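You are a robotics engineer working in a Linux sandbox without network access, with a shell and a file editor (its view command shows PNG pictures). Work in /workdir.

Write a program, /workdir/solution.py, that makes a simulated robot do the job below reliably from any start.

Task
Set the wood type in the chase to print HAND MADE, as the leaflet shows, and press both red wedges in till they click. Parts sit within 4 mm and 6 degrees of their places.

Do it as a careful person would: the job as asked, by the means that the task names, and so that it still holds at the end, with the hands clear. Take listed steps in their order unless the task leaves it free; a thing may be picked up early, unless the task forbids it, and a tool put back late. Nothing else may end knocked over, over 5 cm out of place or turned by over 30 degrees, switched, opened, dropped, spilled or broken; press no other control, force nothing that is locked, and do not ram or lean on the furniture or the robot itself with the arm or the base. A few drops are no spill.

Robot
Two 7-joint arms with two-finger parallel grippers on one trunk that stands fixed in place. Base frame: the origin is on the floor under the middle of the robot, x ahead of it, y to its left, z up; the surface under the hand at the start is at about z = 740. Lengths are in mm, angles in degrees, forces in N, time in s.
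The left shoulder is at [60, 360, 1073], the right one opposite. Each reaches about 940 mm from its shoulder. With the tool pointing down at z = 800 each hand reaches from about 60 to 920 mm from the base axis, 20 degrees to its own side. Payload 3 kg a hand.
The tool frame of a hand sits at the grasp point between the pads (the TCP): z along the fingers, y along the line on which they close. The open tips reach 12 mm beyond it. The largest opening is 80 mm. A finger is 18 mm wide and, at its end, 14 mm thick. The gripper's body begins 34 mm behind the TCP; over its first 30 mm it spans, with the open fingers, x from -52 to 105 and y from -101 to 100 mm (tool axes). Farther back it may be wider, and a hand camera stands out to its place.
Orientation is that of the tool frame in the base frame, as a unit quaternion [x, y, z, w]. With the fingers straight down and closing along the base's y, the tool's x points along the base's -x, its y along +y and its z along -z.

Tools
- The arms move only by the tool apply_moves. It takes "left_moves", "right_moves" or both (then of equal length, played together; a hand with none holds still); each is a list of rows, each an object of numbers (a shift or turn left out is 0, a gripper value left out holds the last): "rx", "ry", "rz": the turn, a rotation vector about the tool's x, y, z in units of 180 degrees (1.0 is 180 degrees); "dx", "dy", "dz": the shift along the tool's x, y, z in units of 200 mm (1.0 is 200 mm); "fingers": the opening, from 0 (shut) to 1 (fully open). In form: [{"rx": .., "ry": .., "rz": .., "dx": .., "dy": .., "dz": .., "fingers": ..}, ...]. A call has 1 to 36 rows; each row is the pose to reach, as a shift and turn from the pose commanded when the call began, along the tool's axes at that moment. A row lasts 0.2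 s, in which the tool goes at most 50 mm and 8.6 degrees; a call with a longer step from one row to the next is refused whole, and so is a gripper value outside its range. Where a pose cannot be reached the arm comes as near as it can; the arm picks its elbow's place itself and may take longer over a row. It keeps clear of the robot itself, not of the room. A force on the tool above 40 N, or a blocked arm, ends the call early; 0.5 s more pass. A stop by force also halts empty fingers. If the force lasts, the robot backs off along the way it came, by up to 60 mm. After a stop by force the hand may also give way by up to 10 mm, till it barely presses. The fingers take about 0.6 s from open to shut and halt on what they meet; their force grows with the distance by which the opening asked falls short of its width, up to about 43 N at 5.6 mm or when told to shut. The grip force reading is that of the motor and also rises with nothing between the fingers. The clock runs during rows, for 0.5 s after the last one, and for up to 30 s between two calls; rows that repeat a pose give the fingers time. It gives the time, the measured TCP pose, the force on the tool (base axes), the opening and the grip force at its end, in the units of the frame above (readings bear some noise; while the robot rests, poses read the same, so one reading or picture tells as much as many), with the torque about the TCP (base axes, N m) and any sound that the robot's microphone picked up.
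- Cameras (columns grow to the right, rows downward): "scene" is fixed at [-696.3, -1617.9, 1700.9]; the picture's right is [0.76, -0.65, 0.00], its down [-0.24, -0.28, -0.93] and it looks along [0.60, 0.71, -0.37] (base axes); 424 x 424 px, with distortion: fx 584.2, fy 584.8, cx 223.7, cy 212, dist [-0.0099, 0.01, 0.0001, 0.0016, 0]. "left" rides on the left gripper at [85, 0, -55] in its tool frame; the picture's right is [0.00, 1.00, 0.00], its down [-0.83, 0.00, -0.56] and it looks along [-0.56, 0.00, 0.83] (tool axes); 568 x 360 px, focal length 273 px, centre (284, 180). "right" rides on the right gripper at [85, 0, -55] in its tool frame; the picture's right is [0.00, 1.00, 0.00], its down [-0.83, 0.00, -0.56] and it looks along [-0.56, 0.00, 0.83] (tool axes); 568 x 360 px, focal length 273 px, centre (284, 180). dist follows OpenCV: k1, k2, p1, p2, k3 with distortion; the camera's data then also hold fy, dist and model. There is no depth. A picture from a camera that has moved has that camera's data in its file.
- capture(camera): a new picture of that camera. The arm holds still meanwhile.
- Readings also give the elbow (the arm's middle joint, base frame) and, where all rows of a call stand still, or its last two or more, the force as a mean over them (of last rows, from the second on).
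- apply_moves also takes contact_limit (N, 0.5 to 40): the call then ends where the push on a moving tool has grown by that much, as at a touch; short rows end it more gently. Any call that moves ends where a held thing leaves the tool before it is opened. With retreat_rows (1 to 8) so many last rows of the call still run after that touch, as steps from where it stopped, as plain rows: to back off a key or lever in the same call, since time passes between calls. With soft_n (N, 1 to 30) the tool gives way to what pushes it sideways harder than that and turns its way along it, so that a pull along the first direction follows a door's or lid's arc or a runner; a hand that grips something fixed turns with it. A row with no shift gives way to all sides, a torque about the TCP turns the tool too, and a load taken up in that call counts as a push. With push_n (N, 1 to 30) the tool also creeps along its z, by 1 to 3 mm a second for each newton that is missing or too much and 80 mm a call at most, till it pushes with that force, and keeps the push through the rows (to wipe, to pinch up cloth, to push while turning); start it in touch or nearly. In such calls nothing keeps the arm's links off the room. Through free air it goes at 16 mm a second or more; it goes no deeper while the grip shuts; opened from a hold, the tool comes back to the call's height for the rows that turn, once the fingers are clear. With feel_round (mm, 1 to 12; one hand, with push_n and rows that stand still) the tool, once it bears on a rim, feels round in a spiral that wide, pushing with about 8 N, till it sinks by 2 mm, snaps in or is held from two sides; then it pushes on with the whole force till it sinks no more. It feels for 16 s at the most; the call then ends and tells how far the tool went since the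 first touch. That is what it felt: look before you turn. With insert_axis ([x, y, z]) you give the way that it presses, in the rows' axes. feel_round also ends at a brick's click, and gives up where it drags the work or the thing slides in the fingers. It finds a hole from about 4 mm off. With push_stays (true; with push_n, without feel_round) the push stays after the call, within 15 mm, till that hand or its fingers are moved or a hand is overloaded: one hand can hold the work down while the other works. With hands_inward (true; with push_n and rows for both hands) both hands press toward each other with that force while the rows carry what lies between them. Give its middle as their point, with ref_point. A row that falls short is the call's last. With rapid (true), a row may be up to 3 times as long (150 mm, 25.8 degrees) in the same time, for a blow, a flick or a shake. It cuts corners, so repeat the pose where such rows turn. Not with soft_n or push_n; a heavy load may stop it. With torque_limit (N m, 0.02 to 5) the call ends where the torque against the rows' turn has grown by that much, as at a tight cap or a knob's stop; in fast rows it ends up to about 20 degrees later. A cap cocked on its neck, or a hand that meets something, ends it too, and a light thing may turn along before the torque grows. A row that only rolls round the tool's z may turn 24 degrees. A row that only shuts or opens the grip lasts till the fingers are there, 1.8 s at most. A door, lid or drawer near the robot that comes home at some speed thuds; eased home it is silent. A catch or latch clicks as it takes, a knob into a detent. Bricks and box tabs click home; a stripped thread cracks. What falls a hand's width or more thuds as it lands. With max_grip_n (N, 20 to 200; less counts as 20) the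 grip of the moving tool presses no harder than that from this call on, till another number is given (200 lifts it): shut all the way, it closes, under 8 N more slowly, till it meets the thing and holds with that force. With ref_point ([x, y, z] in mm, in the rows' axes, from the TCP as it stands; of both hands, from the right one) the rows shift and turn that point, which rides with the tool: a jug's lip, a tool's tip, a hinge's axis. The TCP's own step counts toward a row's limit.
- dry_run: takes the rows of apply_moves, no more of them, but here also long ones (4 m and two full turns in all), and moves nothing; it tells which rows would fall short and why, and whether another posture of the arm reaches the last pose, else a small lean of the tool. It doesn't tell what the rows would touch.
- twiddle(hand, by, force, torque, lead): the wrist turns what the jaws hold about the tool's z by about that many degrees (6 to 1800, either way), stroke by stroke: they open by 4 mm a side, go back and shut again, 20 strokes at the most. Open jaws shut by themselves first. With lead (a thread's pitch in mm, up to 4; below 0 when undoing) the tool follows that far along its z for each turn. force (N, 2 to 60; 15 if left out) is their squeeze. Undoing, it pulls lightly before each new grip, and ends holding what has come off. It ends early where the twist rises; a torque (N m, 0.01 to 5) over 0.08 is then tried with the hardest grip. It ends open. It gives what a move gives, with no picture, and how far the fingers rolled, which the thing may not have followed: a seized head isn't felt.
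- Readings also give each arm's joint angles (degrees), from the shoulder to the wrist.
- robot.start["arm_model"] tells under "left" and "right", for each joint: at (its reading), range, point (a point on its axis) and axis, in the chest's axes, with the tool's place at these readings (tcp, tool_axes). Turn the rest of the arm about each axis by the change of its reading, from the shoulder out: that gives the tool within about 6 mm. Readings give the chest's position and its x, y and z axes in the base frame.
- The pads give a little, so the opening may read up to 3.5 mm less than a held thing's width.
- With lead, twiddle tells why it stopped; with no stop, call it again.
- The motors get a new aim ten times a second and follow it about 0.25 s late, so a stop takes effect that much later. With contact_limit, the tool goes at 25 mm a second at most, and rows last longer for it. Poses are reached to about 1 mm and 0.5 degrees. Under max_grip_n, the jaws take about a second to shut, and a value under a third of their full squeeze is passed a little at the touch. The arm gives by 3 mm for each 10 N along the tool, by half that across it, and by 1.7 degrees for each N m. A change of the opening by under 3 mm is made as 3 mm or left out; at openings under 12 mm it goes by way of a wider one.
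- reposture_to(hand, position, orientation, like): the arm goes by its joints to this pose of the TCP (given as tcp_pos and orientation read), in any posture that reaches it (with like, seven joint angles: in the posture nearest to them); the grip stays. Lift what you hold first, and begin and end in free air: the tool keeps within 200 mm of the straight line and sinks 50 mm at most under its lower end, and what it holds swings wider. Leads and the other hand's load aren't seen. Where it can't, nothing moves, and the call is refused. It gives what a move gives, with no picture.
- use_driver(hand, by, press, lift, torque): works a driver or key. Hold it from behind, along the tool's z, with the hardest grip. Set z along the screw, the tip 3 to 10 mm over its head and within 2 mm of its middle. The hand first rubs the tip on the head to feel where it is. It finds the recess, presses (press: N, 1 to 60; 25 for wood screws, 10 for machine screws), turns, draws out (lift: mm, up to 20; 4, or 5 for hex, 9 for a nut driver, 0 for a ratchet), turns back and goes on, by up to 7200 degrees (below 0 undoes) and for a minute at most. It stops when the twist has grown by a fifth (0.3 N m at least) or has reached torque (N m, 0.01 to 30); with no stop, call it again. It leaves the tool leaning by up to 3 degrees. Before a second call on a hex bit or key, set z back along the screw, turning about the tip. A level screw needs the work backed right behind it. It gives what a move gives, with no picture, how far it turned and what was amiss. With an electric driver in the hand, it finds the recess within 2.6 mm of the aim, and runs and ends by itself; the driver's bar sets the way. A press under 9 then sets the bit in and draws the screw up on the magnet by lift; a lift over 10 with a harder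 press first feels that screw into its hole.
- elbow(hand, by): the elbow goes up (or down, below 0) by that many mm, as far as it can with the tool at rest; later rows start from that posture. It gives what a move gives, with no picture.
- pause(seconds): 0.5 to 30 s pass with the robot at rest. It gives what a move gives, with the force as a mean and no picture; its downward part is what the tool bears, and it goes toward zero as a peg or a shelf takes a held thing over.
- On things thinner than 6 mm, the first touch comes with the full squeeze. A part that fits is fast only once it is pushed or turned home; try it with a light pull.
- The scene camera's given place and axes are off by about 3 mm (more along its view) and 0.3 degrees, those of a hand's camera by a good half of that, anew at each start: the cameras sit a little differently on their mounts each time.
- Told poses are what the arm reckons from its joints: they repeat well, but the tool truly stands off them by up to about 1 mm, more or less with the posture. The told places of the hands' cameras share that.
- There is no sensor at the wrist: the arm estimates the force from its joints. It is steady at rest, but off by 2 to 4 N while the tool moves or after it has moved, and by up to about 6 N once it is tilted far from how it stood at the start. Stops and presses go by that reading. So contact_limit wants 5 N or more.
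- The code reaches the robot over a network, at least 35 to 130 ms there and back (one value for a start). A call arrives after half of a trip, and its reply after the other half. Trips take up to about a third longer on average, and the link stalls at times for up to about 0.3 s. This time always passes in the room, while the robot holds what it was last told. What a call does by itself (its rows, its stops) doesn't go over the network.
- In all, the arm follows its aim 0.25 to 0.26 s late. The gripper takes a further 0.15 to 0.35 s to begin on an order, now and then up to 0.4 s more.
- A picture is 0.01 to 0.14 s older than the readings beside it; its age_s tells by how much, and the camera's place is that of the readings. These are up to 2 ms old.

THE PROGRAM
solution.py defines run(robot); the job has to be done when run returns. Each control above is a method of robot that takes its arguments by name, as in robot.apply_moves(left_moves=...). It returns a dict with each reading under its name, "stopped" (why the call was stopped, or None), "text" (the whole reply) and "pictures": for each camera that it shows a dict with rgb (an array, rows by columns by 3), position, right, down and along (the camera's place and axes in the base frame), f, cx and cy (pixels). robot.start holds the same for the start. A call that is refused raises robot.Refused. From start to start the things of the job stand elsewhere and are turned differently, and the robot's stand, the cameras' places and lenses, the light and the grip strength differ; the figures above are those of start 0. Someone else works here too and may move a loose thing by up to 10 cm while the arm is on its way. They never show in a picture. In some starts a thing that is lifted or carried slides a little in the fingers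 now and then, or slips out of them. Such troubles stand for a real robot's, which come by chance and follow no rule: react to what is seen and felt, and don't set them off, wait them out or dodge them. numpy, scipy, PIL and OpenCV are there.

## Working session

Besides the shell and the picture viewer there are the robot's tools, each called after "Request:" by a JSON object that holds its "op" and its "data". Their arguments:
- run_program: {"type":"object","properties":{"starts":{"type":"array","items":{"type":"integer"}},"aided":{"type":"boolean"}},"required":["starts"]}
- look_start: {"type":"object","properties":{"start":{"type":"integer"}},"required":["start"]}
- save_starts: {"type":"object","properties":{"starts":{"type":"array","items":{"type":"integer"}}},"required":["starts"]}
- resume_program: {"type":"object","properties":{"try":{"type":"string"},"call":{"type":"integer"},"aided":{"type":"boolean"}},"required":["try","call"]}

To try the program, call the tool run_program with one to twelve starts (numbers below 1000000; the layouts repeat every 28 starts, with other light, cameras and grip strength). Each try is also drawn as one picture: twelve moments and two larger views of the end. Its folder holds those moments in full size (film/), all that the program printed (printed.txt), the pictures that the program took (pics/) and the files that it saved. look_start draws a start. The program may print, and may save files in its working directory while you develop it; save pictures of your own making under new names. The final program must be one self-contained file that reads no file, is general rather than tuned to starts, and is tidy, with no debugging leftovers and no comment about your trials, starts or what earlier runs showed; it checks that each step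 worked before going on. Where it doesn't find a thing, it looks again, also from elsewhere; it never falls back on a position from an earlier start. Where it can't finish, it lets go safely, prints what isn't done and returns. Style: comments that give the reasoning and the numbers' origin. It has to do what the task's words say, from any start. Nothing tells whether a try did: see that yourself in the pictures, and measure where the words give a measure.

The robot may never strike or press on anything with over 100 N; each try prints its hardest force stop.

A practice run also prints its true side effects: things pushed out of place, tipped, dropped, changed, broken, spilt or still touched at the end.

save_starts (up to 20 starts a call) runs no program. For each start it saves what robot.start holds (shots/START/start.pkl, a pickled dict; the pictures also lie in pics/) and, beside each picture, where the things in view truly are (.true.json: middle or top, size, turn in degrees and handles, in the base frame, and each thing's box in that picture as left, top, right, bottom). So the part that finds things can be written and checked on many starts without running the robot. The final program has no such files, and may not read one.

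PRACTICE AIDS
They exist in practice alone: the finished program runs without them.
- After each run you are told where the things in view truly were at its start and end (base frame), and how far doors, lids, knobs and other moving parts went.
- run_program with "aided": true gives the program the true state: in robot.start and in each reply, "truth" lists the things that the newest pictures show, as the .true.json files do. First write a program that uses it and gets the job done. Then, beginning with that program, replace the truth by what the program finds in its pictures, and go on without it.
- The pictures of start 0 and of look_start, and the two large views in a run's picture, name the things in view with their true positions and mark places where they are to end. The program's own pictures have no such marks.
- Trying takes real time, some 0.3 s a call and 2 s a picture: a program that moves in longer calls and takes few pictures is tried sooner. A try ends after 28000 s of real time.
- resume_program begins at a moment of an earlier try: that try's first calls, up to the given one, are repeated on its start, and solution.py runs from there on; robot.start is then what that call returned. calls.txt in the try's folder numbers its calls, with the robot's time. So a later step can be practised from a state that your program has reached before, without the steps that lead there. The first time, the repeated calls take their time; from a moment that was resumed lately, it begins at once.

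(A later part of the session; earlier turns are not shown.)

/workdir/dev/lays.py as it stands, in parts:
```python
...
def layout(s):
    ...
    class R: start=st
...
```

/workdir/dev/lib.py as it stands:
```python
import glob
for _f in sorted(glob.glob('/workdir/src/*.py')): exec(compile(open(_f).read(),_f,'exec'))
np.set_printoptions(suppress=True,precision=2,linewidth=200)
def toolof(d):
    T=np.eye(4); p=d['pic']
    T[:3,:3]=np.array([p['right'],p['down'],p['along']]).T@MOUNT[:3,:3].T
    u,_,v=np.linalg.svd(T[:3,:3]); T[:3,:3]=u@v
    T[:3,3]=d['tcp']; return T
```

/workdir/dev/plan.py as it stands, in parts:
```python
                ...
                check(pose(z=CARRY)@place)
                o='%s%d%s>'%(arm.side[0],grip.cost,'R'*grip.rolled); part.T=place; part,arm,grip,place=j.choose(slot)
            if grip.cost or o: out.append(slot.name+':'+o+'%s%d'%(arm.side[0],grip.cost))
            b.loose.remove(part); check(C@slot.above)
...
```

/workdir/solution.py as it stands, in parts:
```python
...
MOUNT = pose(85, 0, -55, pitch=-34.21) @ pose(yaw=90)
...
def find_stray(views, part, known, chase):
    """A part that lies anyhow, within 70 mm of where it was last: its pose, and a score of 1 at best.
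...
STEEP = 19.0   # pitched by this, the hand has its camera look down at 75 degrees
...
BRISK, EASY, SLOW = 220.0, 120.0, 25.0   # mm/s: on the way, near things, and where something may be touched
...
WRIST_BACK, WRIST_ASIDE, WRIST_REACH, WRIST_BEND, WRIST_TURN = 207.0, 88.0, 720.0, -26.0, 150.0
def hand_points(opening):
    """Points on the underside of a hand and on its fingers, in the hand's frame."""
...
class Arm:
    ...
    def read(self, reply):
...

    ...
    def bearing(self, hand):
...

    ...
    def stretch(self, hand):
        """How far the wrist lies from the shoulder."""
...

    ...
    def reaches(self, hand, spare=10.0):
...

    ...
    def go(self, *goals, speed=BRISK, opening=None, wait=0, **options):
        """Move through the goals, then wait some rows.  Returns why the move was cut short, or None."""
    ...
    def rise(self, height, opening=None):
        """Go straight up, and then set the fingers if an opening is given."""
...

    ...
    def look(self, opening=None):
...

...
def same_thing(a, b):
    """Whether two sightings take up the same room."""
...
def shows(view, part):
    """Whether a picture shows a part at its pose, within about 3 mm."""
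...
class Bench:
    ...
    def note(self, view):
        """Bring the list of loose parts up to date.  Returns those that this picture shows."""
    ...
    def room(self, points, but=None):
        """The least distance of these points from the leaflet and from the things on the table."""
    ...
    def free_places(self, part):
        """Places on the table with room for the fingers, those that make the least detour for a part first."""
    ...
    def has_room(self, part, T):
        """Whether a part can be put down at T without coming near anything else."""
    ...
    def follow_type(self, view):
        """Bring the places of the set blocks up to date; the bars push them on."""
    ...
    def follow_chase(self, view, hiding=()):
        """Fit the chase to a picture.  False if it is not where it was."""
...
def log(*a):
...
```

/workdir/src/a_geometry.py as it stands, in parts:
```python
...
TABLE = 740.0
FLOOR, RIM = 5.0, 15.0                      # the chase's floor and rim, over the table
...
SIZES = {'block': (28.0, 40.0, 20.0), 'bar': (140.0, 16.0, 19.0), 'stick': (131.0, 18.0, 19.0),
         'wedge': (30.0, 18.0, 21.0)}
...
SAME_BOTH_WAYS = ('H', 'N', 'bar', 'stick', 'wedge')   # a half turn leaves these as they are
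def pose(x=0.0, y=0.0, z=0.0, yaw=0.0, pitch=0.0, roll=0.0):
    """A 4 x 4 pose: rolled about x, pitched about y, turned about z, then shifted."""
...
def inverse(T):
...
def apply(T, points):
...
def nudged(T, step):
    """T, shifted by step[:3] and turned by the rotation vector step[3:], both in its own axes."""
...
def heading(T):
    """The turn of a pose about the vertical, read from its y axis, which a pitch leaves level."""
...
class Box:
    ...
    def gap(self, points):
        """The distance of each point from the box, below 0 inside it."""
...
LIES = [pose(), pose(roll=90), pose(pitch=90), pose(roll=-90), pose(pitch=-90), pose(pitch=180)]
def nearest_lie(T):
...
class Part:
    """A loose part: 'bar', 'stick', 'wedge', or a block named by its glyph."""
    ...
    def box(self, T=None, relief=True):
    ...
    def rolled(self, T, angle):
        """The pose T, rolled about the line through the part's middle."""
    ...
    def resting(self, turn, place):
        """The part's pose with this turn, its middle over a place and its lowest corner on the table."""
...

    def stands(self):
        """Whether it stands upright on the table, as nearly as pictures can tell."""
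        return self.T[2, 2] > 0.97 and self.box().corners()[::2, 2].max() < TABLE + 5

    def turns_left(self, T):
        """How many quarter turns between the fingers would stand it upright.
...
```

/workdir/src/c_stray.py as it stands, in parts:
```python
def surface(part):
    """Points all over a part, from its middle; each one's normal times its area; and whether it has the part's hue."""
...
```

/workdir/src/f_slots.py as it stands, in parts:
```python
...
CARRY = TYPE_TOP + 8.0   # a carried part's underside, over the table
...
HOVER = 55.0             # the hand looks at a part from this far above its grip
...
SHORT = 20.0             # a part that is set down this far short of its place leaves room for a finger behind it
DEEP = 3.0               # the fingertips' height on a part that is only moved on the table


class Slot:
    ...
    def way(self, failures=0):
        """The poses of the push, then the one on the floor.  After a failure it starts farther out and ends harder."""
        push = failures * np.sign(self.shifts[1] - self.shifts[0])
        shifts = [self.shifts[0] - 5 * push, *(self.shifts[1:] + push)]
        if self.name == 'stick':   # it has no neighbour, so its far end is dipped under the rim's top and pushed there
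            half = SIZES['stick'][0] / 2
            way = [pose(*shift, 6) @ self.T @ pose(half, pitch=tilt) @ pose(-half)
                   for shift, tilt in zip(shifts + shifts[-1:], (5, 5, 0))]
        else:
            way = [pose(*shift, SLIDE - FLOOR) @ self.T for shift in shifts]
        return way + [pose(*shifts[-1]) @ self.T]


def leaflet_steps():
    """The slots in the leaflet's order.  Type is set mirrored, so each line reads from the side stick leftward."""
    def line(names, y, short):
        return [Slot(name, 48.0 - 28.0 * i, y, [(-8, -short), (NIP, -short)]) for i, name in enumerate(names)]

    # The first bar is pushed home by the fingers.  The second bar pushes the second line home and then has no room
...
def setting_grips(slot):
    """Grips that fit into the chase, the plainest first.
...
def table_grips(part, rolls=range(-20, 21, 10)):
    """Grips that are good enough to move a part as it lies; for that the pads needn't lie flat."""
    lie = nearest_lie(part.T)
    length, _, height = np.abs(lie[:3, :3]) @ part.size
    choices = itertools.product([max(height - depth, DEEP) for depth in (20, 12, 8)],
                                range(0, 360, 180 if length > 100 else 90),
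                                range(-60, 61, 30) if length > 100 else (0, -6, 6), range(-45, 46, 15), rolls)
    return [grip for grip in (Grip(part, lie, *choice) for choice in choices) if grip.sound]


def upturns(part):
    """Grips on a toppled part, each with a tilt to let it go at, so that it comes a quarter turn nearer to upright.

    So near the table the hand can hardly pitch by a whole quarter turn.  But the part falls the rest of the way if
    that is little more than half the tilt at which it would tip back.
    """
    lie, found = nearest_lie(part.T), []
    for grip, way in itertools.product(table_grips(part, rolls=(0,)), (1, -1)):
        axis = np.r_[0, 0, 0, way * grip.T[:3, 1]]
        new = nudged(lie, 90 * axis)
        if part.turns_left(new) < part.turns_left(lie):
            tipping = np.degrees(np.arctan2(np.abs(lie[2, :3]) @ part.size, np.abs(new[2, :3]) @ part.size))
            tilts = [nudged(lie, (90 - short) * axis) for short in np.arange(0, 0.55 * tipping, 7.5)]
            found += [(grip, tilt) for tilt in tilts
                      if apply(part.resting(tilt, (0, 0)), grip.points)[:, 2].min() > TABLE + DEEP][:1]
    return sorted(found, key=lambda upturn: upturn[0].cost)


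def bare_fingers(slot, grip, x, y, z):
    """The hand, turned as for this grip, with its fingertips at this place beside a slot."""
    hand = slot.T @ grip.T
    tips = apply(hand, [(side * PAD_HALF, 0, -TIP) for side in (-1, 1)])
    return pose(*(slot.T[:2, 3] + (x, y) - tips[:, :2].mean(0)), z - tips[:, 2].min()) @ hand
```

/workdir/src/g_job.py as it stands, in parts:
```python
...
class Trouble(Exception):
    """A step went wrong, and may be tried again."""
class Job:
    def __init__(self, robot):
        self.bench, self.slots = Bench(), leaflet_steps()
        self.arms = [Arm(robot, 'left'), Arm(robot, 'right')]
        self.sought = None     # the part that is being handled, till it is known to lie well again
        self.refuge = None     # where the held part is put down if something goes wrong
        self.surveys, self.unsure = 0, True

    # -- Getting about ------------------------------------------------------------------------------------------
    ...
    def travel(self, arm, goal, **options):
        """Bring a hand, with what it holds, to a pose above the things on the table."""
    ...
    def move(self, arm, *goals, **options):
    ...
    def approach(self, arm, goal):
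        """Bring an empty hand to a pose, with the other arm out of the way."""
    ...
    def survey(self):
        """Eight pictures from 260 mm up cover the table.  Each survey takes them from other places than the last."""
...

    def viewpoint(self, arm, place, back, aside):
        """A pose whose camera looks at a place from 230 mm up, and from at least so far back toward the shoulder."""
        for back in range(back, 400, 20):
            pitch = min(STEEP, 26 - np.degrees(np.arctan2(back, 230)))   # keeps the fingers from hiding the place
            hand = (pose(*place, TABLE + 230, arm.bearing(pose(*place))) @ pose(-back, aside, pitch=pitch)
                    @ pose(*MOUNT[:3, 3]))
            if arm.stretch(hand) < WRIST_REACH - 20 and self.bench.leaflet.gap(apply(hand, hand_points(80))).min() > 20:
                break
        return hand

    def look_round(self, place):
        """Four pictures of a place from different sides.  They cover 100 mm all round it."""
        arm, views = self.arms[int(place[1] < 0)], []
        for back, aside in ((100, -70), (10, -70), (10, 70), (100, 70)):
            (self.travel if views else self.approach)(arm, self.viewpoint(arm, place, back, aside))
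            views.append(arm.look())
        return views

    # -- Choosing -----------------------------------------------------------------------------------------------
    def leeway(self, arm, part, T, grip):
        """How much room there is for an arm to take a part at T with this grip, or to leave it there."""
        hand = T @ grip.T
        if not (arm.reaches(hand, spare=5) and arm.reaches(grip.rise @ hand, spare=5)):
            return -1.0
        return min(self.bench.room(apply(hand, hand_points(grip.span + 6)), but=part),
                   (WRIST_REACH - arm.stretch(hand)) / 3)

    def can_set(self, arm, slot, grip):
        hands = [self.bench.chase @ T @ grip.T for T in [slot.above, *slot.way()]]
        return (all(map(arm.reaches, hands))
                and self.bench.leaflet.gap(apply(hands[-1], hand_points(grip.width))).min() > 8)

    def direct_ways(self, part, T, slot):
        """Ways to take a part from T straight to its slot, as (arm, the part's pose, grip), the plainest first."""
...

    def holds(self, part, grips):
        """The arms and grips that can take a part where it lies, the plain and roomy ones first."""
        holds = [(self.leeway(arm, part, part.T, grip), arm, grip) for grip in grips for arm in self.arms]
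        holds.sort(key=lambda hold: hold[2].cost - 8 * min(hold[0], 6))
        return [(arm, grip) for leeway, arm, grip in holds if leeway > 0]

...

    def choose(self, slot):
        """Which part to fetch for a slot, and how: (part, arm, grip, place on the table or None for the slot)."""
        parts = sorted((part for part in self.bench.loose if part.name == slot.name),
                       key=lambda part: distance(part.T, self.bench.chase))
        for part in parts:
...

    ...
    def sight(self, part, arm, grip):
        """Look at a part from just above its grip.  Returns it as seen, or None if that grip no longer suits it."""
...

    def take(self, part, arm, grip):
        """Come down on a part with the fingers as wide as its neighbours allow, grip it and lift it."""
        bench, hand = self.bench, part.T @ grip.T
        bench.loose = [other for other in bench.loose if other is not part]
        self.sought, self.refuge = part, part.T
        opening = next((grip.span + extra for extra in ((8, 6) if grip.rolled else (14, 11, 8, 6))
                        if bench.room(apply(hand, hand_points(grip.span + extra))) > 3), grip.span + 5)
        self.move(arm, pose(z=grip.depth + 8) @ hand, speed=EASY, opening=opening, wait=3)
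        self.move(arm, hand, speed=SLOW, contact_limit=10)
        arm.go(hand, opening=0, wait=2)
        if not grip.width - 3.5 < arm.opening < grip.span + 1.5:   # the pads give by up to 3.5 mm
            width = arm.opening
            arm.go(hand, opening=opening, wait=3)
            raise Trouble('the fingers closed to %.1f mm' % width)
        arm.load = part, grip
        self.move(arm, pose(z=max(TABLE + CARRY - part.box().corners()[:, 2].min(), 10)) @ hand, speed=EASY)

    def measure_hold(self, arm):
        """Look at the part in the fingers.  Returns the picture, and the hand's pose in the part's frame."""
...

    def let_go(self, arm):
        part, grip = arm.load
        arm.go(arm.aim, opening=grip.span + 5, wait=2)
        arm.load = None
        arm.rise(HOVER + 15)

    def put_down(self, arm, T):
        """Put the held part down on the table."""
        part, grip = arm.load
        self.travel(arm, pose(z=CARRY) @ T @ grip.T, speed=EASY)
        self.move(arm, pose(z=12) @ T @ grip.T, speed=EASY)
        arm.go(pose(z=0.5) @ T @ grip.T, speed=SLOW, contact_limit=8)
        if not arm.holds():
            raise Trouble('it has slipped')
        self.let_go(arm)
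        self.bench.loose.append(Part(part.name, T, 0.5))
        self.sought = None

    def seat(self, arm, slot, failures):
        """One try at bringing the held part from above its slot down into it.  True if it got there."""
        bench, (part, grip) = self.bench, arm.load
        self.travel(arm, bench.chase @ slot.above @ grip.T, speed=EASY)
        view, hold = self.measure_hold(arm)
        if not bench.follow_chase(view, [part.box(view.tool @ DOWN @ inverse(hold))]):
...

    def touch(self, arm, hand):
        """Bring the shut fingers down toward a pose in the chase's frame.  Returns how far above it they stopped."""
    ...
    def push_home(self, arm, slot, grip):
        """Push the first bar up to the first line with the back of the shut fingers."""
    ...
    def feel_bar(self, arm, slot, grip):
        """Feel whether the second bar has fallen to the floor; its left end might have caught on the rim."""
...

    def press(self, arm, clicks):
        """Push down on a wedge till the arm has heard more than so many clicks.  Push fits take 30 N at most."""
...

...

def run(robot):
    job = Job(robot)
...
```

```bash
cd /workdir && python3 - <<'EOF'
def sub(fn, a, b, n=1):
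    s=open(fn).read(); assert s.count(a)>=1, (fn,a); open(fn,'w').write(s.replace(a,b,n))
def between(fn,a,b,new):
    s=open(fn).read(); i=s.index(a); j=s.index(b,i) if b else len(s); open(fn,'w').write(s[:i]+new+s[j:])
sub('src/f_slots.py','range(-60, 61, 30)','range(-56, 57, 28)')
f='src/g_job.py'
sub(f,'''        self.sought = None     # the part that is being handled, till it is known to lie well again
        self.refuge = None     # where the held part is put down if something goes wrong
        self.surveys, self.unsure = 0, True
''','''        self.sought = None     # the part that is being handled, till it is known to lie well again
        self.refuge = None     # where the held part goes on the table, if it doesn't go into the chase
        self.surveys, self.unsure = 0, True
''')
between(f,'    def viewpoint(','    # -- Choosing','''    def viewpoint(self, arm, place, back, aside, height):
        """A pose whose camera looks down at a place from at least so far back toward the shoulder."""
        for back in range(back, 400, 20):
            pitch = min(STEEP, 26 - np.degrees(np.arctan2(back, height)))   # keeps the fingers from hiding the place
            hand = (pose(*place, TABLE + height, arm.bearing(pose(*place))) @ pose(-back, aside, pitch=pitch)
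                    @ pose(*MOUNT[:3, 3]))
            if arm.stretch(hand) < WRIST_REACH - 20 and self.bench.leaflet.gap(apply(hand, hand_points(80))).min() > 20:
                break
        return hand

    def look_round(self, part):
        """Four pictures, from different sides, of where a part was last.  They cover 100 mm all round it."""
        corners, views = part.box().corners(), []
        place, height = corners[:, :2].mean(0), max(230, corners[:, 2].max() - TABLE + 160)
        arm = self.arms[int(place[1] < 0)]
        for back, aside in ((100, -70), (10, -70), (10, 70), (100, 70)):
            (self.travel if views else self.approach)(arm, self.viewpoint(arm, place, back, aside, height))
            views.append(arm.look())
        return views

''')
between(f,'    def leeway(','    def can_set','''    def leeway(self, arm, part, T, grip):
        """How much room there is for an arm to take a part at T with this grip, or to leave it there."""
        hand, points = T @ grip.T, apply(T, grip.points)
        if points[:, 2].min() < TABLE + 2 or not (arm.reaches(hand, 5) and arm.reaches(grip.rise @ hand, 5)):
            return -1.0
        return min(self.bench.room(points, but=part), (WRIST_REACH - arm.stretch(hand)) / 3)

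''')
between(f,'    def holds(','    def choose','''    def ways_over(self, part, T, upturns):
        """Ways to move a part from T to a free place, as (arm, grip, its pose there), the plain and roomy ones first.

        Each of the upturns is a grip and the tilt that the part is to have when it is let go.
        """
        holds = [(self.leeway(arm, part, T, grip), arm, grip, tilt) for grip, tilt in upturns for arm in self.arms]
        holds = sorted((hold for hold in holds if hold[0] > 0), key=lambda hold: hold[2].cost - 8 * min(hold[0], 6))
        for place, turn in itertools.product(self.bench.free_places(part) if holds else (), TURNS):
            for _, arm, grip, tilt in holds[:6]:
                goal = part.resting(pose(yaw=heading(T @ grip.T) - heading(tilt @ grip.T) + turn) @ tilt, place)
                if self.leeway(arm, part, goal, grip) > 6 and self.bench.has_room(part, goal):
                    yield arm, grip, goal
                    break

    def way_round(self, part, slot):
        """A move on the table that brings a part nearer to going into its slot, or None.

        A toppled part is turned up if that can be done where it lies.  Otherwise a part goes as it is to a place
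        from which the next step can be taken.
        """
        def onward(T):
            return next(self.ways_over(part, T, turning) if turning else self.direct_ways(part, T, slot), None)

        turning, lie = upturns(part), nearest_lie(part.T)
        level = [(grip, lie) for grip in table_grips(part)]
        return turning and onward(part.T) or next((way for way in self.ways_over(part, part.T, level)
                                                   if onward(way[2])), None)

''')
between(f,'    def take(','    def measure_hold','''    def take(self, part, arm, grip):
        """Come down on a part with the fingers as wide as its neighbours allow, grip it and lift it."""
        bench, hand = self.bench, part.T @ grip.T
        bench.loose = [other for other in bench.loose if other is not part]
        self.sought, part.handled = part, True
        opening = next((grip.span + extra for extra in ((8, 6) if grip.rolled else (14, 11, 8, 6))
                        if bench.room(apply(hand, hand_points(grip.span + extra))) > 3), grip.span + 5)
        self.move(arm, part.T @ grip.before, speed=EASY, opening=opening, wait=3)
        self.move(arm, hand, speed=SLOW, contact_limit=10)
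        arm.go(hand, opening=0, wait=2)
        if not grip.width - 3.5 < arm.opening < grip.span + 1.5:   # the pads give by up to 3.5 mm
            width = arm.opening
            arm.go(hand, opening=opening, wait=3)
            raise Trouble('the fingers closed to %.1f mm' % width)
        arm.load = part, grip
        self.move(arm, pose(z=max(CARRY - part.height(), 10)) @ hand, speed=EASY)

''')
between(f,'    def let_go(','    def seat(','''    def let_go(self, arm):
        part, grip = arm.load
        arm.go(arm.aim, opening=grip.span + 5, wait=2)
        arm.load = None
        arm.rise(grip.rise[2, 3] + 15)

    def put_down(self, arm):
        """Put the held part down at its refuge.  If the way there has failed once, it is put down where it is."""
        (part, grip), goal, self.refuge = arm.load, self.refuge, None
        if goal is not None:
            over = pose(z=CARRY) @ goal @ grip.T
            level = max(arm.aim[2, 3], over[2, 3]) + 8   # the part's corners dip as it is turned
            self.move(arm, pose(z=level - arm.aim[2, 3]) @ arm.aim, speed=EASY)
            self.travel(arm, pose(z=level - over[2, 3]) @ over, speed=EASY)
        part.T = arm.aim @ inverse(grip.T)
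        arm.go(pose(z=-part.height() - 0.5) @ arm.aim, speed=SLOW, contact_limit=8)
        if not arm.holds():
            raise Trouble('it has slipped')
        part.T = arm.hand @ inverse(grip.T)
        self.let_go(arm)
        self.count_as_loose(part)

''')
between(f,'    def press(','def run(','''    def clicked(self):
        """Whether the next wedge has been heard to click."""
        return sum(arm.clicks for arm in self.arms) > sum(part.kind == 'wedge' for part in self.bench.set)

    def press(self, arm):
        """Push down on a wedge till it clicks.  Push fits take 30 N at most."""
        for force in (22, 30):
            if not self.clicked():
                arm.go(arm.aim, wait=5, push_n=force)

    def finish(self, arm, slot, grip):
        """What is left to do with the bare fingers once a part lies in its slot.  Returns where it is then."""
        if slot.name == 'wedge' and not self.clicked():   # it may have slid in the fingers; press on its top
            self.touch(arm, bare_fingers(slot, grip, 0, -2, FLOOR + SIZES['wedge'][2] - 3))
            self.press(arm)
            arm.rise(HOVER + 15, opening=40)
            if not self.clicked():
                raise Trouble('it does not click')
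        elif slot.name == 'bar' and slot.clear == FLOOR:
            self.push_home(arm, slot, grip)
            return self.bench.chase @ slot.T
        elif slot.name == 'bar':
            self.feel_bar(arm, slot, grip)
        return self.bench.chase @ slot.rest

    def put_in(self, arm, slot):
        """Bring the held part into its slot, and make sure that it is there."""
        bench, (part, grip) = self.bench, arm.load
        if not any(self.seat(arm, slot, failures) for failures in range(3)):
            raise Trouble('it does not go down into its place')
        if part.kind == 'wedge':
            self.press(arm)
        self.let_go(arm)
        part.T = bench.chase @ slot.rest
        part.T = self.finish(arm, slot, grip)
        view = arm.look()
        bench.follow_chase(view, [part.box()])
        bench.follow_type(view)
        if not shows(view, part):
            raise Trouble('it is not to be seen in its place')
        self.count_as_set(part)

    def count_as_set(self, part):
        self.bench.set.append(Part(part.name, inverse(self.bench.chase) @ part.T))
        self.sought = None

    def count_as_loose(self, part):
        """If a part stands on the table it can be fetched like any other; if not, it stays sought."""
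        if part.stands():
            middle = part.box().corners()[:, :2].mean(0)
            self.bench.loose.append(Part(part.name, pose(*middle, TABLE, heading(part.T)), 0.5))
            self.sought = None

    # -- Troubles -----------------------------------------------------------------------------------------------
    def empty_hands(self):
        for arm in self.arms:
            if arm.load and not arm.holds():
                part, grip = arm.load
                part.T, arm.load = arm.hand @ inverse(grip.T), None
            if arm.load:
                self.put_down(arm)
            elif arm.aim[2, 3] < TABLE + 70:
                arm.rise(HOVER)

    def seek(self):
        """Find the part again that has slipped or was moved.  It stays sought unless it stands on the table."""
        bench, part = self.bench, self.sought
        twins = [twin for twin in bench.loose if twin.name == part.name]
        views = self.look_round(part)
        for view in views:
            bench.follow_chase(view)
            bench.follow_type(view)
            bench.note(view)
        new = [seen for seen in bench.loose if seen.name == part.name
               and not any(same_thing(seen, twin) for twin in twins)]
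        log('seek', [(p.name, p.T[:2, 3].round().tolist()) for p in new])
        if new and not part.handled:
            self.sought = None
            return
        # A toppled part may be taken for an upright one, so these sightings don't count for a part that has fallen.
        bench.loose = [seen for seen in bench.loose if seen not in new]
        known = bench.loose + [Part(other.name, bench.chase @ other.T) for other in bench.set]
        part.T, score = find_stray(views, part, known, bench.chase)
        log('stray', part.name, '%.2f' % score, apply(part.T, (0, 0, 10)), part.T[2, :3])
        if score < 0.25:   # a part that lies on its like, and so is hardest to see, scores over 0.3
            self.sought, self.unsure = None, True
            raise Trouble('it is not to be seen')
        self.count_as_loose(part)

    def retrieve(self, slot):
        """Deal with a part that doesn't stand on the table: it stays in its slot, or goes to a free place."""
        part = self.sought
        if slot.takes(part, self.bench.chase):
            arm, grip = next((arm, grip) for grip in setting_grips(slot) for arm in self.arms
                             if self.can_set(arm, slot, grip))
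            self.approach(arm, grip.rise @ self.bench.chase @ slot.above @ grip.T)
            part.T = self.finish(arm, slot, grip)
            self.count_as_set(part)
            return
        way = self.way_round(part, slot)
        if not way:
            raise Trouble('it has fallen where no grip reaches it')
        arm, grip, self.refuge = way
        log('retrieve', part.name, arm.side, 'cost %.0f' % grip.cost, (part.T @ grip.T)[2, :3], self.refuge[:3, 3], self.refuge[2, :3])
        self.approach(arm, grip.rise @ part.T @ grip.T)
        self.take(part, arm, grip)
        self.put_down(arm)

    # -- The whole ----------------------------------------------------------------------------------------------
    def fetch(self, slot):
        """Take a part to its slot, or else to a place from which it can go there."""
        part, arm, grip, place = self.choose(slot)
        log('==', slot.name, arm.side, part.T[:2, 3], 'cost %.0f' % grip.cost, None if place is None else place[:2, 3])
        part = self.sight(part, arm, grip)
        if part:
            self.refuge = part.T if place is None else place
            self.take(part, arm, grip)
            if place is None:
                self.put_in(arm, slot)
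            else:
                self.put_down(arm)

    def fill(self, slot):
        """Fill the next slot.  After a trouble the robot empties its hands, looks again and starts afresh."""
        filled, reason = len(self.bench.set), 'it keeps being moved'
        for _ in range(14):
            try:
                self.empty_hands()
                if self.unsure:
                    self.survey()
                if self.sought:
                    self.seek()
                if self.sought:
                    self.retrieve(slot)
                else:
                    self.fetch(slot)
            except Trouble as trouble:
                reason = trouble
                log('TROUBLE', slot.name, trouble)
            if len(self.bench.set) > filled:
                return
        raise Trouble(reason)


''')
sub('src/a_geometry.py','''    def stands(self):''','''    def height(self):
        """How high its lowest corner is over the table."""
        return self.box().corners()[:, 2].min() - TABLE

    def stands(self):''')
sub('src/f_slots.py','''        return way + [pose(*shifts[-1]) @ self.T]
''','''        return way + [pose(*shifts[-1]) @ self.T]

    def takes(self, part, chase):
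        """Whether a part lies well enough in this slot.  The bars make up for some more error along y."""
        lies = [part.T, part.T @ pose(yaw=180)] if part.name in SAME_BOTH_WAYS else [part.T]
        wanted = part.box(self.rest).corners()
        return any((np.abs(part.box(inverse(chase) @ T).corners() - wanted) < (3.5, 6, 5)).all() for T in lies)
''')
sub('src/f_slots.py','''only moved on the table
''','''only moved on the table
TURNS = (0, 45, -45, 90, -90)   # by which a part may be turned on its way to a free place
''')
EOF
cat > dev/mk.sh <<'EOF'
#!/bin/bash
# mk.sh [tail files]: builds solution.py; without tails the log lines are left out
cd /workdir; python3 - "$@" <<'PY'
import glob,sys,re
s='\n\n'.join(open(f).read() for f in sorted(glob.glob('src/*.py')))
if not sys.argv[1:]: s=re.sub(r'(?m)^\s*(log\(|self\.last_fit =).*\n','',s)
for f in sys.argv[1:]: s+='\n'+open(f).read()
open('solution.py','w').write(s); compile(s,'solution.py','exec')
PY
EOF
echo "def log(*a): pass" >> dev/lib.py
cd dev && timeout 560 python3 plan.py 2>&1 | cut -c1-170
```

```text
0 1s [589. -19.] -94 stick:r18 A:l15 N:l15 D:l24 leaf:l15 bar:l6 leaf:l15 M:r15 A:l15 D:r0>r15 E:l15 bar:l22 wedge:r16 wedge:r16
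1 2s [577. -14.] -91 stick:r18 H:r15 A:r15>r15 N:l15 D:r15 leaf:l15 bar:l6 leaf:l15 M:l15 D:r0>l15 E:l15 bar:l22 wedge:r16 wedge:r16
2 1s [ 585. -100.] -90 stick:r18 H:l15 A:r15 N:l15 D:l15 leaf:l15 bar:l6 leaf:l15 M:l15 A:r0>l15 D:l15 E:l30 bar:l37 wedge:r16 wedge:l16
3 4s [487. -80.] 77 stick:r18 H:l15 A:r15 N:l15 D:r15 leaf:r15 bar:r6 leaf:l0>r15 M:r15 A:r0>r15 D:r8>r15 E:l0>r15 bar:l22 wedge:r16 wedge:r16
4 1s [511.  44.] 139 stick:r18 H:l15 A:l15 N:l15 D:r15 leaf:l15 bar:l6 leaf:l15 M:r15 A:r15 D:r30>r15 E:l15 bar:l28 wedge:r16 wedge:r16
5 0s [438. 175.] -178 stick:r18 H:l15 A:l15 N:l15 D:l15 leaf:l15 bar:l6 leaf:l15 M:r15 A:r15 D:l15 E:l15 bar:l22 wedge:l16 wedge:l16
6 1s [621. -54.] -89 stick:r18 H:l15 A:r15 N:l15 D:r15 leaf:r15 bar:l6 leaf:l15 M:r15 A:l15 D:r15 E:l15 bar:l59R>l22 wedge:l16 wedge:r16
7 3s [720.  12.] 46 stick:r0>l39 A:l15 N:l15 D:r15 leaf:l15 bar:l6 leaf:r24 M:r15 A:l15 D:l15 bar:l43 wedge:r16 wedge:r0>l31
8 3s [633. -50.] -90 stick:r18 H:l15 A:l15 N:l15 D:r15 leaf:r30 bar:l6 leaf:l15>l15 M:r15 A:r0>r15 D:l36>l15 E:l15 bar:l22 wedge:r16 wedge:r16
9 0s [437.  26.] 62 stick:r18 H:l15 A:l15 N:r15 D:r15 leaf:l15 bar:l6 leaf:l15 M:r15 A:l15 D:r15 E:l15 bar:l22 FINGERS(482,257) wedge:l16 wedge:r16
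10 1s [555.  23.] -29 stick:r33 H:l15 A:r15 N:l15 D:r15 leaf:l15 bar:l6 leaf:r15 M:r15 A:l15 D:r15 E:l20 bar:l28 wedge:r16 wedge:r30>r16
11 0s [440.  62.] 88 stick:l18 H:l15 A:l15 N:r15 D:r15 leaf:r24 bar:l6 leaf:l15 M:r15 A:r15 D:r15 E:r15 bar:l22 wedge:r16 wedge:r16
12 5s [550. -68.] 65 stick:r18 H:l15 A:r15 N:l0>l15 D:r15 leaf:r15 bar:l6 leaf:l15 M:r0>r15 A:l100R>r15 D:r0>r15 E:r15 bar:l22 wedge:r16 wedge:r15>r16
13 2s [636. -21.] -95 stick:r18 H:l20 A:r30 N:l15 D:r15 leaf:l15 bar:l15 leaf:l15 M:r0>r15 A:l15 D:r0>r15 E:l15 bar:l22 wedge:r16 wedge:r16
14 3s [609.  19.] -117 stick:r39 H:l15 A:r15 N:l15 D:l15 leaf:l15 bar:l6 leaf:r0>r15 M:r15 A:l30>l15 D:r30 E:l30>l15 bar:l22 wedge:r26 wedge:r16
15 1s [646.  51.] -91 stick:r18 H:l15 A:l15 N:l15 D:l15 leaf:l15 bar:l6 leaf:l15 M:l15 A:l15 D:r0>r15 E:l15 bar:l22 wedge:r16 wedge:r16
16 3s [738.  86.] 174 stick:r18 H:l36>l15 A:l15 N:l15 D:l15 leaf:l30 bar:l6 leaf:l15 M:l15 A:l15 D:r15>l30 E:l20 bar:l22 wedge:l16 wedge:r0>l31
17 2s [546.  29.] 154 stick:r32>r18 H:r15 A:l15 N:l15>l15 D:r15 leaf:r15 bar:l11 leaf:l15 M:r36>r15 A:l15 D:r15 E:l15 bar:l27 wedge:r16 wedge:r16
18 1s [692.  48.] -89 stick:r65>l18 H:l15 A:r20 N:l57>l15 D:l15 leaf:l15 bar:l6 leaf:l15 M:r15 A:l15 D:r15 E:l15 bar:l22 wedge:r16 wedge:r16
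19 0s [651. 125.] -81 stick:r24 H:l20 A:l15 N:l15 D:l15 leaf:l15 bar:l6 leaf:l15 M:r15 A:r15 D:r15 E:l30 bar:l22 wedge:l16 wedge:r16
20 1s [540.  25.] 167 stick:r18 H:l15 A:l15 N:l15 D:r15 leaf:l15 bar:r6 leaf:r36>r15 M:r15 A:r15 D:r20 E:r15 bar:l22 wedge:l16 wedge:l26
21 3s [594.  37.] -89 stick:r18 H:l15 A:l15 N:l15 D:r15 leaf:l15 bar:l6 leaf:l30>l15 M:r15>r15 A:l15 D:r15 E:l15 bar:l59R>l22 wedge:l16 wedge:r16
22 4s [685. 100.] -90 stick:r33 H:l15 A:r0>r24 N:l15 D:r0>l15 leaf:l15 bar:l6 leaf:l15 M:l38>r15 A:l15>l15 D:r15 E:l15 bar:l22 wedge:l16 wedge:r38>r16
23 2s [687. -27.] 89 stick:r33 H:l15 A:r15 N:r15 D:r15 leaf:r15 bar:l6 leaf:l15 M:l50R>l15 A:r15 D:r0>r15 E:l20 bar:l37 wedge:r16 wedge:r16
24 0s [ 491. -148.] 5 stick:r18 H:r15 A:r15 N:r15 D:r15 leaf:r24 bar:l6 leaf:l15 M:r15 A:l15 D:r15 E:l15 bar:l22 wedge:r16 wedge:r16
25 3s [469.  26.] -81 stick:r18 H:l15 A:r15 N:l100R>l15 D:l15 leaf:l15 bar:l6 leaf:r20 M:l15 A:r15 D:r0>l15 E:r0>r15 bar:l22 wedge:r16 wedge:r16
26 1s [693.  14.] 156 stick:l92R>l18 H:l15 A:l15 N:l15 D:r15 leaf:r15 bar:l6 leaf:l15 M:l15 A:r15 D:r15 E:l15 bar:l22 wedge:l16 wedge:r16
27 0s [512.  33.] 0 stick:r18 H:l15 A:l15 N:l15 D:r15 leaf:r15 bar:l6 leaf:l15 M:r15 A:r15 D:r15 E:l15 bar:l27 wedge:r16 wedge:r16
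```

```bash
cd /workdir && grep -h "^==" runs/015_start6/log.txt runs/015_start12/log.txt | grep -v None | cut -c1-100; sed -i 's/range(-45, 46, 15), rolls)/(-45, *range(-30, 31, 10), 45), rolls)/' src/f_slots.py && cd dev && sed -i "s/if grip.cost or o: out/if o: out/; s/o='%s%d%s>'%(arm.side\[0\],grip.cost,'R'\*grip.rolled)/H=part.T@grip.T; o='%s%d[p%.0f r%.0f l%.1f]>'%(arm.side[0],grip.cost,np.degrees(np.arcsin(-H[2,0])),np.degrees(np.arcsin(H[2,1])),j.leeway(arm,part,part.T,grip))/" plan.py && timeout 560 python3 plan.py 6 8 12 17 18 21 23 25 26 2>&1 | cut -c1-220
```

```text
== bar left [901.51 232.07] cost 30 [730. 180.]
== N left [682.61 169.87] cost 0 [670. 180.]
== M right [ 706.5  -149.83] cost 0 [ 700. -150.]
== A left [917.57 186.22] cost 75 [730.  60.]
== A left [917.82 184.7 ] cost 70 [730.  60.]
== D right [ 768.38 -377.57] cost 0 [ 730. -360.]
== wedge right [ 849.15 -314.96] cost 10 [ 730. -270.]
6 1s [621. -54.] -89 bar:l59[p-0 r-20 l3.2]>l22
8 3s [633. -50.] -90 leaf:l10[p-10 r0 l10.3]>l15 A:r0[p-0 r0 l13.3]>r15 D:l36[p30 r0 l6.4]>l15
12 5s [550. -68.] 65 N:l0[p-0 r0 l11.4]>l15 M:r0[p-0 r0 l29.3]>r15 A:l100[p45 r14 l1.2]>r15 D:r0[p-0 r0 l30.0]>r15 wedge:r10[p-10 r0 l13.4]>r16
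17 3s [546.  29.] 154 stick:r37[p20 r0 l11.7]>r18 N:l10[p-10 r0 l11.2]>l15 M:r26[p-20 r0 l4.9]>r15
18 2s [692.  48.] -89 stick:r65[p-30 r0 l11.2]>l18 N:l57[p45 r0 l2.7]>l15
21 3s [594.  37.] -89 leaf:l30[p30 r0 l6.3]>l15 M:r10[p-10 r0 l5.8]>r15 bar:l59[p-0 r20 l7.3]>l22
23 2s [687. -27.] 89 M:l31[p-20 r0 l4.6]>l15 D:r0[p-0 r0 l7.9]>r15
25 3s [469.  26.] -81 N:l100[p45 r14 l5.8]>l15 D:r0[p-0 r0 l24.3]>l15 E:r0[p-0 r0 l9.1]>r15
26 1s [693.  14.] 156 stick:l79[p-10 r20 l8.0]>l18
```

```bash
cd /workdir && sed -i 's/(-45, \*range(-30, 31, 10), 45), rolls)/(-45, *range(-40, 41, 10), 45), rolls)/' src/f_slots.py && cd dev && timeout 560 python3 plan.py 12 25 2>&1 | cut -c1-220; cat > up.py <<'EOF'
from lays import *
from st import cases
def desc(j,part,way):
    if not way: return 'NONE'
    arm,grip,T=way; H=part.T@grip.T; G=T@grip.T
    pr=lambda H:'p%.0f r%.0f'%(np.degrees(np.arcsin(-H[2,0])),np.degrees(np.arcsin(H[2,1])))
    return '%s c%d w%d [%s l%.1f]->[%s] up%s'%(arm.side[0],grip.cost,grip.width,pr(H),j.leeway(arm,part,part.T,grip),pr(G),T[2,:3].round(1))
if __name__=='__main__':
  rnd=np.random.default_rng(int(sys.argv[1]))
  for name,lie in [('A',1),('A',2),('A',3),('A',4),('A',5),('wedge',1),('wedge',2),('wedge',5),('bar',1),('bar',1)]:
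    s=rnd.integers(28); j=layout(s); b=j.bench; slot=next(x for x in leaflet_steps() if x.name==name)
    part=next(p for p in b.loose if p.name==name); b.loose.remove(part)
    while True:
        place=b.chase[:2,3]+rnd.uniform(-150,150,2); T=part.resting(pose(yaw=rnd.uniform(0,360))@LIES[lie],place)
        if abs(apply(inverse(b.chase),T[:3,3])[:2]).max()<45: T=pose(z=5)@T
        if b.room(apply(T@pose(z=part.size[2]/2),surface(part)[0]))>-0.1: break
    part.T=T; out=[]; t=time.time()
    for n in range(5):
        if part.stands(): break
        way=j.way_round(part,slot); out.append(desc(j,part,way))
        if not way: break
        T=way[2]; lie2=nearest_lie(T); R=T@inverse(lie2); part.T=part.resting(pose(yaw=np.degrees(np.arctan2(R[1,0]-R[0,1],R[0,0]+R[1,1])))@lie2,part.box(T).corners()[:,:2].mean(0))
    print(s,name,lie,place.round(),'%.0fs'%(time.time()-t),' | '.join(out))
EOF
timeout 500 python3 up.py 0 | cut -c1-260
```

```text
12 6s [550. -68.] 65 N:l0[p-0 r0 l11.4]>l15 M:r0[p-0 r0 l29.3]>r15 A:l103[p40 r15 l2.2]>r15 D:r0[p-0 r0 l30.0]>r15 wedge:r10[p-10 r0 l13.4]>r16
25 4s [469.  26.] -81 N:l103[p40 r15 l6.0]>l15 D:r0[p-0 r0 l24.3]>l15 E:r0[p-0 r0 l9.1]>r15
23 A 1 [ 618. -165.] 1s r c10 w28 [p-10 r0 l30.4]->[p50 r0] up[-0.   0.5  0.9]
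17 A 2 [640. 153.] 1s l c20 w40 [p-20 r0 l7.9]->[p47 r0] up[-0.4 -0.   0.9]
27 A 3 [525. 164.] 1s r c10 w28 [p-10 r0 l18.6]->[p50 r0] up[ 0.  -0.5  0.9]
20 A 4 [391. 132.] 1s l c20 w40 [p-20 r0 l47.4]->[p47 r0] up[0.4 0.  0.9]
21 A 5 [481.  88.] 2s r c39 w28 [p-30 r0 l2.3]->[p53 r-0] up[-0.   1.  -0.1] | r c6 w28 [p-0 r0 l66.3]->[p60 r0] up[-0.   0.5  0.9]
20 wedge 1 [575. -10.] 3s l c6 w21 [p-0 r0 l6.0]->[p-0 r0] up[0. 1. 0.] | r c59 w30 [p-30 r0 l0.3]->[p45 r0] up[-0.   0.3  1. ]
22 wedge 2 [652.  -9.] 1s r c16 w18 [p-10 r-0 l6.1]->[p50 r0] up[-0.5 -0.   0.9]
27 wedge 5 [629. 163.] 2s l c28 w18 [p-20 r0 l7.6]->[p55 r0] up[-1.  -0.  -0.3] | l c21 w18 [p-10 r0 l19.6]->[p50 r0] up[-0.5 -0.   0.9]
18 bar 1 [560.  -1.] 34s l c2 w19 [p-0 r0 l25.7]->[p90 r0] up[1. 0. 0.] | r c0 w16 [p-0 r0 l66.6]->[p67 r0] up[ 0.4 -0.  -0.9] | NONE
16 bar 1 [604.  57.] 2s r c18 w19 [p-0 r0 l23.9]->[p90 r-0] up[-1.  0.  0.] | l c0 w16 [p-0 r0 l58.5]->[p-53 r0] up[-0.6  0.   0.8]
```

```bash
cd /workdir && python3 - <<'EOF'
def sub(fn, a, b, n=1):
    s=open(fn).read(); assert s.count(a)>=1, (fn,a); open(fn,'w').write(s.replace(a,b,n))
def between(fn,a,b,new):
    s=open(fn).read(); i=s.index(a); j=s.index(b,i) if b else len(s); open(fn,'w').write(s[:i]+new+s[j:])
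between('src/f_slots.py','def upturns','def bare_fingers','''def upturns(part):
    """Ways to bring a toppled part a quarter turn nearer to upright: (cost, grip, the tilt to let it go at).

    So near the table the hand can hardly pitch by a whole quarter turn.  But the part falls the rest of the way if
    that is little more than half the tilt at which it would tip back.
    """
    lie, found = nearest_lie(part.T), []
    for grip, way in itertools.product(table_grips(part, rolls=(0,)), (1, -1)):
        axis = np.r_[0, 0, 0, way * grip.T[:3, 1]]
        new = nudged(lie, 90 * axis)
        tipping = np.degrees(np.arctan2(np.abs(lie[2, :3]) @ part.size, np.abs(new[2, :3]) @ part.size))
        for short in np.arange(0, 0.55 * tipping, 5) if part.turns_left(new) < part.turns_left(lie) else ():
            tilt = part.resting(nudged(lie, (90 - short) * axis), (0, 0))
            if (tilt @ grip.T)[2, 2] > np.cos(np.radians(51)) and apply(tilt, grip.points)[:, 2].min() > TABLE + DEEP:
                found.append((grip.cost + 1.5 * short, grip, tilt))
                break
    return found


''')
between('src/g_job.py','    def ways_over(','    def choose','''    def ways_over(self, part, T, moves, least):
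        """Ways to move a part from T to a free place, as (arm, grip, its pose there), the plain and roomy ones first.

        Each of the moves is a cost, a grip and the tilt that the part is to have when it is let go.
        """
        holds = [(cost - 8 * min(leeway, 6), arm, grip, tilt) for cost, grip, tilt in moves for arm in self.arms
                 if (leeway := self.leeway(arm, part, T, grip)) > least]
        holds = sorted(holds, key=lambda hold: hold[0])[:6]
        for place, turn in itertools.product(self.bench.free_places(part) if holds else (), TURNS):
            for _, arm, grip, tilt in holds:
                goal = part.resting(pose(yaw=heading(T @ grip.T) - heading(tilt @ grip.T) + turn) @ tilt, place)
                if self.leeway(arm, part, goal, grip) > 6 and self.bench.has_room(part, goal):
                    yield arm, grip, goal
                    break

    def way_round(self, part, slot):
        """A move on the table that brings a part nearer to going into its slot, or None.

        A toppled part is turned up if that can be done where it lies.  Otherwise a part goes as it is to a place
        from which the next step can be taken.
        """
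        def onward(T):
            return next(self.ways_over(part, T, turning, 3) if turning else self.direct_ways(part, T, slot), None)

        turning, level = upturns(part), [(grip.cost, grip, nearest_lie(part.T)) for grip in table_grips(part)]
        ways = (way for way in self.ways_over(part, part.T, level, 0) if onward(way[2]))
        return turning and onward(part.T) or next(ways, None)

''')
sub('dev/up.py',"        T=way[2]; lie2","        T=way[2]\n        if part.long and T[2,2]<-0.5: T=part.rolled(T,180)\n        lie2")
EOF
cd dev; (timeout 500 python3 up.py 0 | cut -c1-260) & (timeout 500 python3 up.py 1 | cut -c1-260 > /tmp/u1); wait; cat /tmp/u1
```

```text
23 A 1 [ 618. -165.] 1s r c10 w28 [p-10 r0 l30.4]->[p50 r0] up[-0.   0.5  0.9]
17 A 2 [640. 153.] 1s l c20 w40 [p-20 r0 l7.9]->[p50 r0] up[-0.3 -0.   0.9]
27 A 3 [525. 164.] 1s r c10 w28 [p-10 r0 l18.6]->[p50 r0] up[ 0.  -0.5  0.9]
20 A 4 [391. 132.] 1s l c20 w40 [p-20 r0 l47.4]->[p50 r0] up[0.3 0.  0.9]
21 A 5 [481.  88.] 2s r c36 w28 [p-30 r0 l5.9]->[p50 r-0] up[ 0.  -1.  -0.2] | l c20 w28 [p-20 r0 l54.2]->[p50 r-0] up[ 0.  -0.3  0.9]
20 wedge 1 [575. -10.] 1s l c57 w30 [p40 r0 l5.3]->[p-30 r0] up[-0.   0.3  0.9]
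22 wedge 2 [652.  -9.] 1s r c16 w18 [p-10 r-0 l6.1]->[p50 r0] up[-0.5 -0.   0.9]
27 wedge 5 [629. 163.] 2s l c26 w30 [p-20 r0 l6.3]->[p45 r-0] up[ 0.  -0.9 -0.4] | l c62 w30 [p45 r0 l5.6]->[p-25 r0] up[ 0.  -0.3  0.9]
18 bar 1 [560.  -1.] 2s l c50 w19 [p40 r0 l24.1]->[p-50 r0] up[-1.  0. -0.] | r c30 w16 [p-30 r-0 l52.8]->[p50 r0] up[-0.2 -0.   1. ]
16 bar 1 [604.  57.] 3s r c18 w19 [p-0 r0 l23.9]->[p-0 r0] up[0. 1. 0.] | r c50 w19 [p40 r0 l12.4]->[p-50 r0] up[-1.  0. -0.] | r c20 w16 [p-20 r0 l75.7]->[p50 r0] up[-0.3 -0.   0.9]
13 A 1 [ 771. -128.] 1s r c15 w28 [p-10 r0 l7.2]->[p50 r0] up[-0.   0.5  0.9]
14 A 2 [582.  34.] 1s l c26 w40 [p-20 r0 l7.3]->[p50 r0] up[-0.3 -0.   0.9]
24 A 3 [635. -10.] 1s r c20 w28 [p-20 r0 l12.4]->[p50 r-0] up[ 0.  -0.3  0.9]
21 A 4 [ 719. -101.] 3s r c0 w40 [p-0 r0 l14.4]->[p-0 r0] up[1. 0. 0.] | r c30 w40 [p-20 r0 l3.8]->[p50 r0] up[0.3 0.  0.9]
24 A 5 [ 360. -106.] 2s l c36 w28 [p-30 r0 l9.3]->[p50 r-0] up[ 0.  -1.  -0.2] | l c20 w28 [p-20 r-0 l43.1]->[p50 r-0] up[ 0.  -0.3  0.9]
12 wedge 1 [553. -65.] 1s l c57 w30 [p40 r0 l6.0]->[p-30 r0] up[-0.   0.3  0.9]
1 wedge 2 [673.  41.] 1s r c38 w18 [p-20 r0 l7.0]->[p50 r0] up[-0.3 -0.   0.9]
4 wedge 5 [418. 135.] 2s l c36 w18 [p-30 r-0 l6.0]->[p50 r0] up[-1.  -0.  -0.2] | l c10 w18 [p-10 r0 l30.1]->[p50 r0] up[-0.5 -0.   0.9]
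13 bar 1 [762.  77.] 3s l c2 w19 [p-0 r0 l12.8]->[p-0 r0] up[0. 1. 0.] | l c58 w19 [p40 r0 l10.6]->[p-50 r-0] up[1. 0. 0.] | l c30 w16 [p-30 r0 l92.3]->[p50 r0] up[ 0.2 -0.  -1. ]
2 bar 1 [475. -98.] 2s r c50 w19 [p40 r0 l6.3]->[p-50 r0] up[-1.  0. -0.] | l c30 w16 [p-30 r0 l74.5]->[p50 r0] up[-0.2  0.  -1. ]
```

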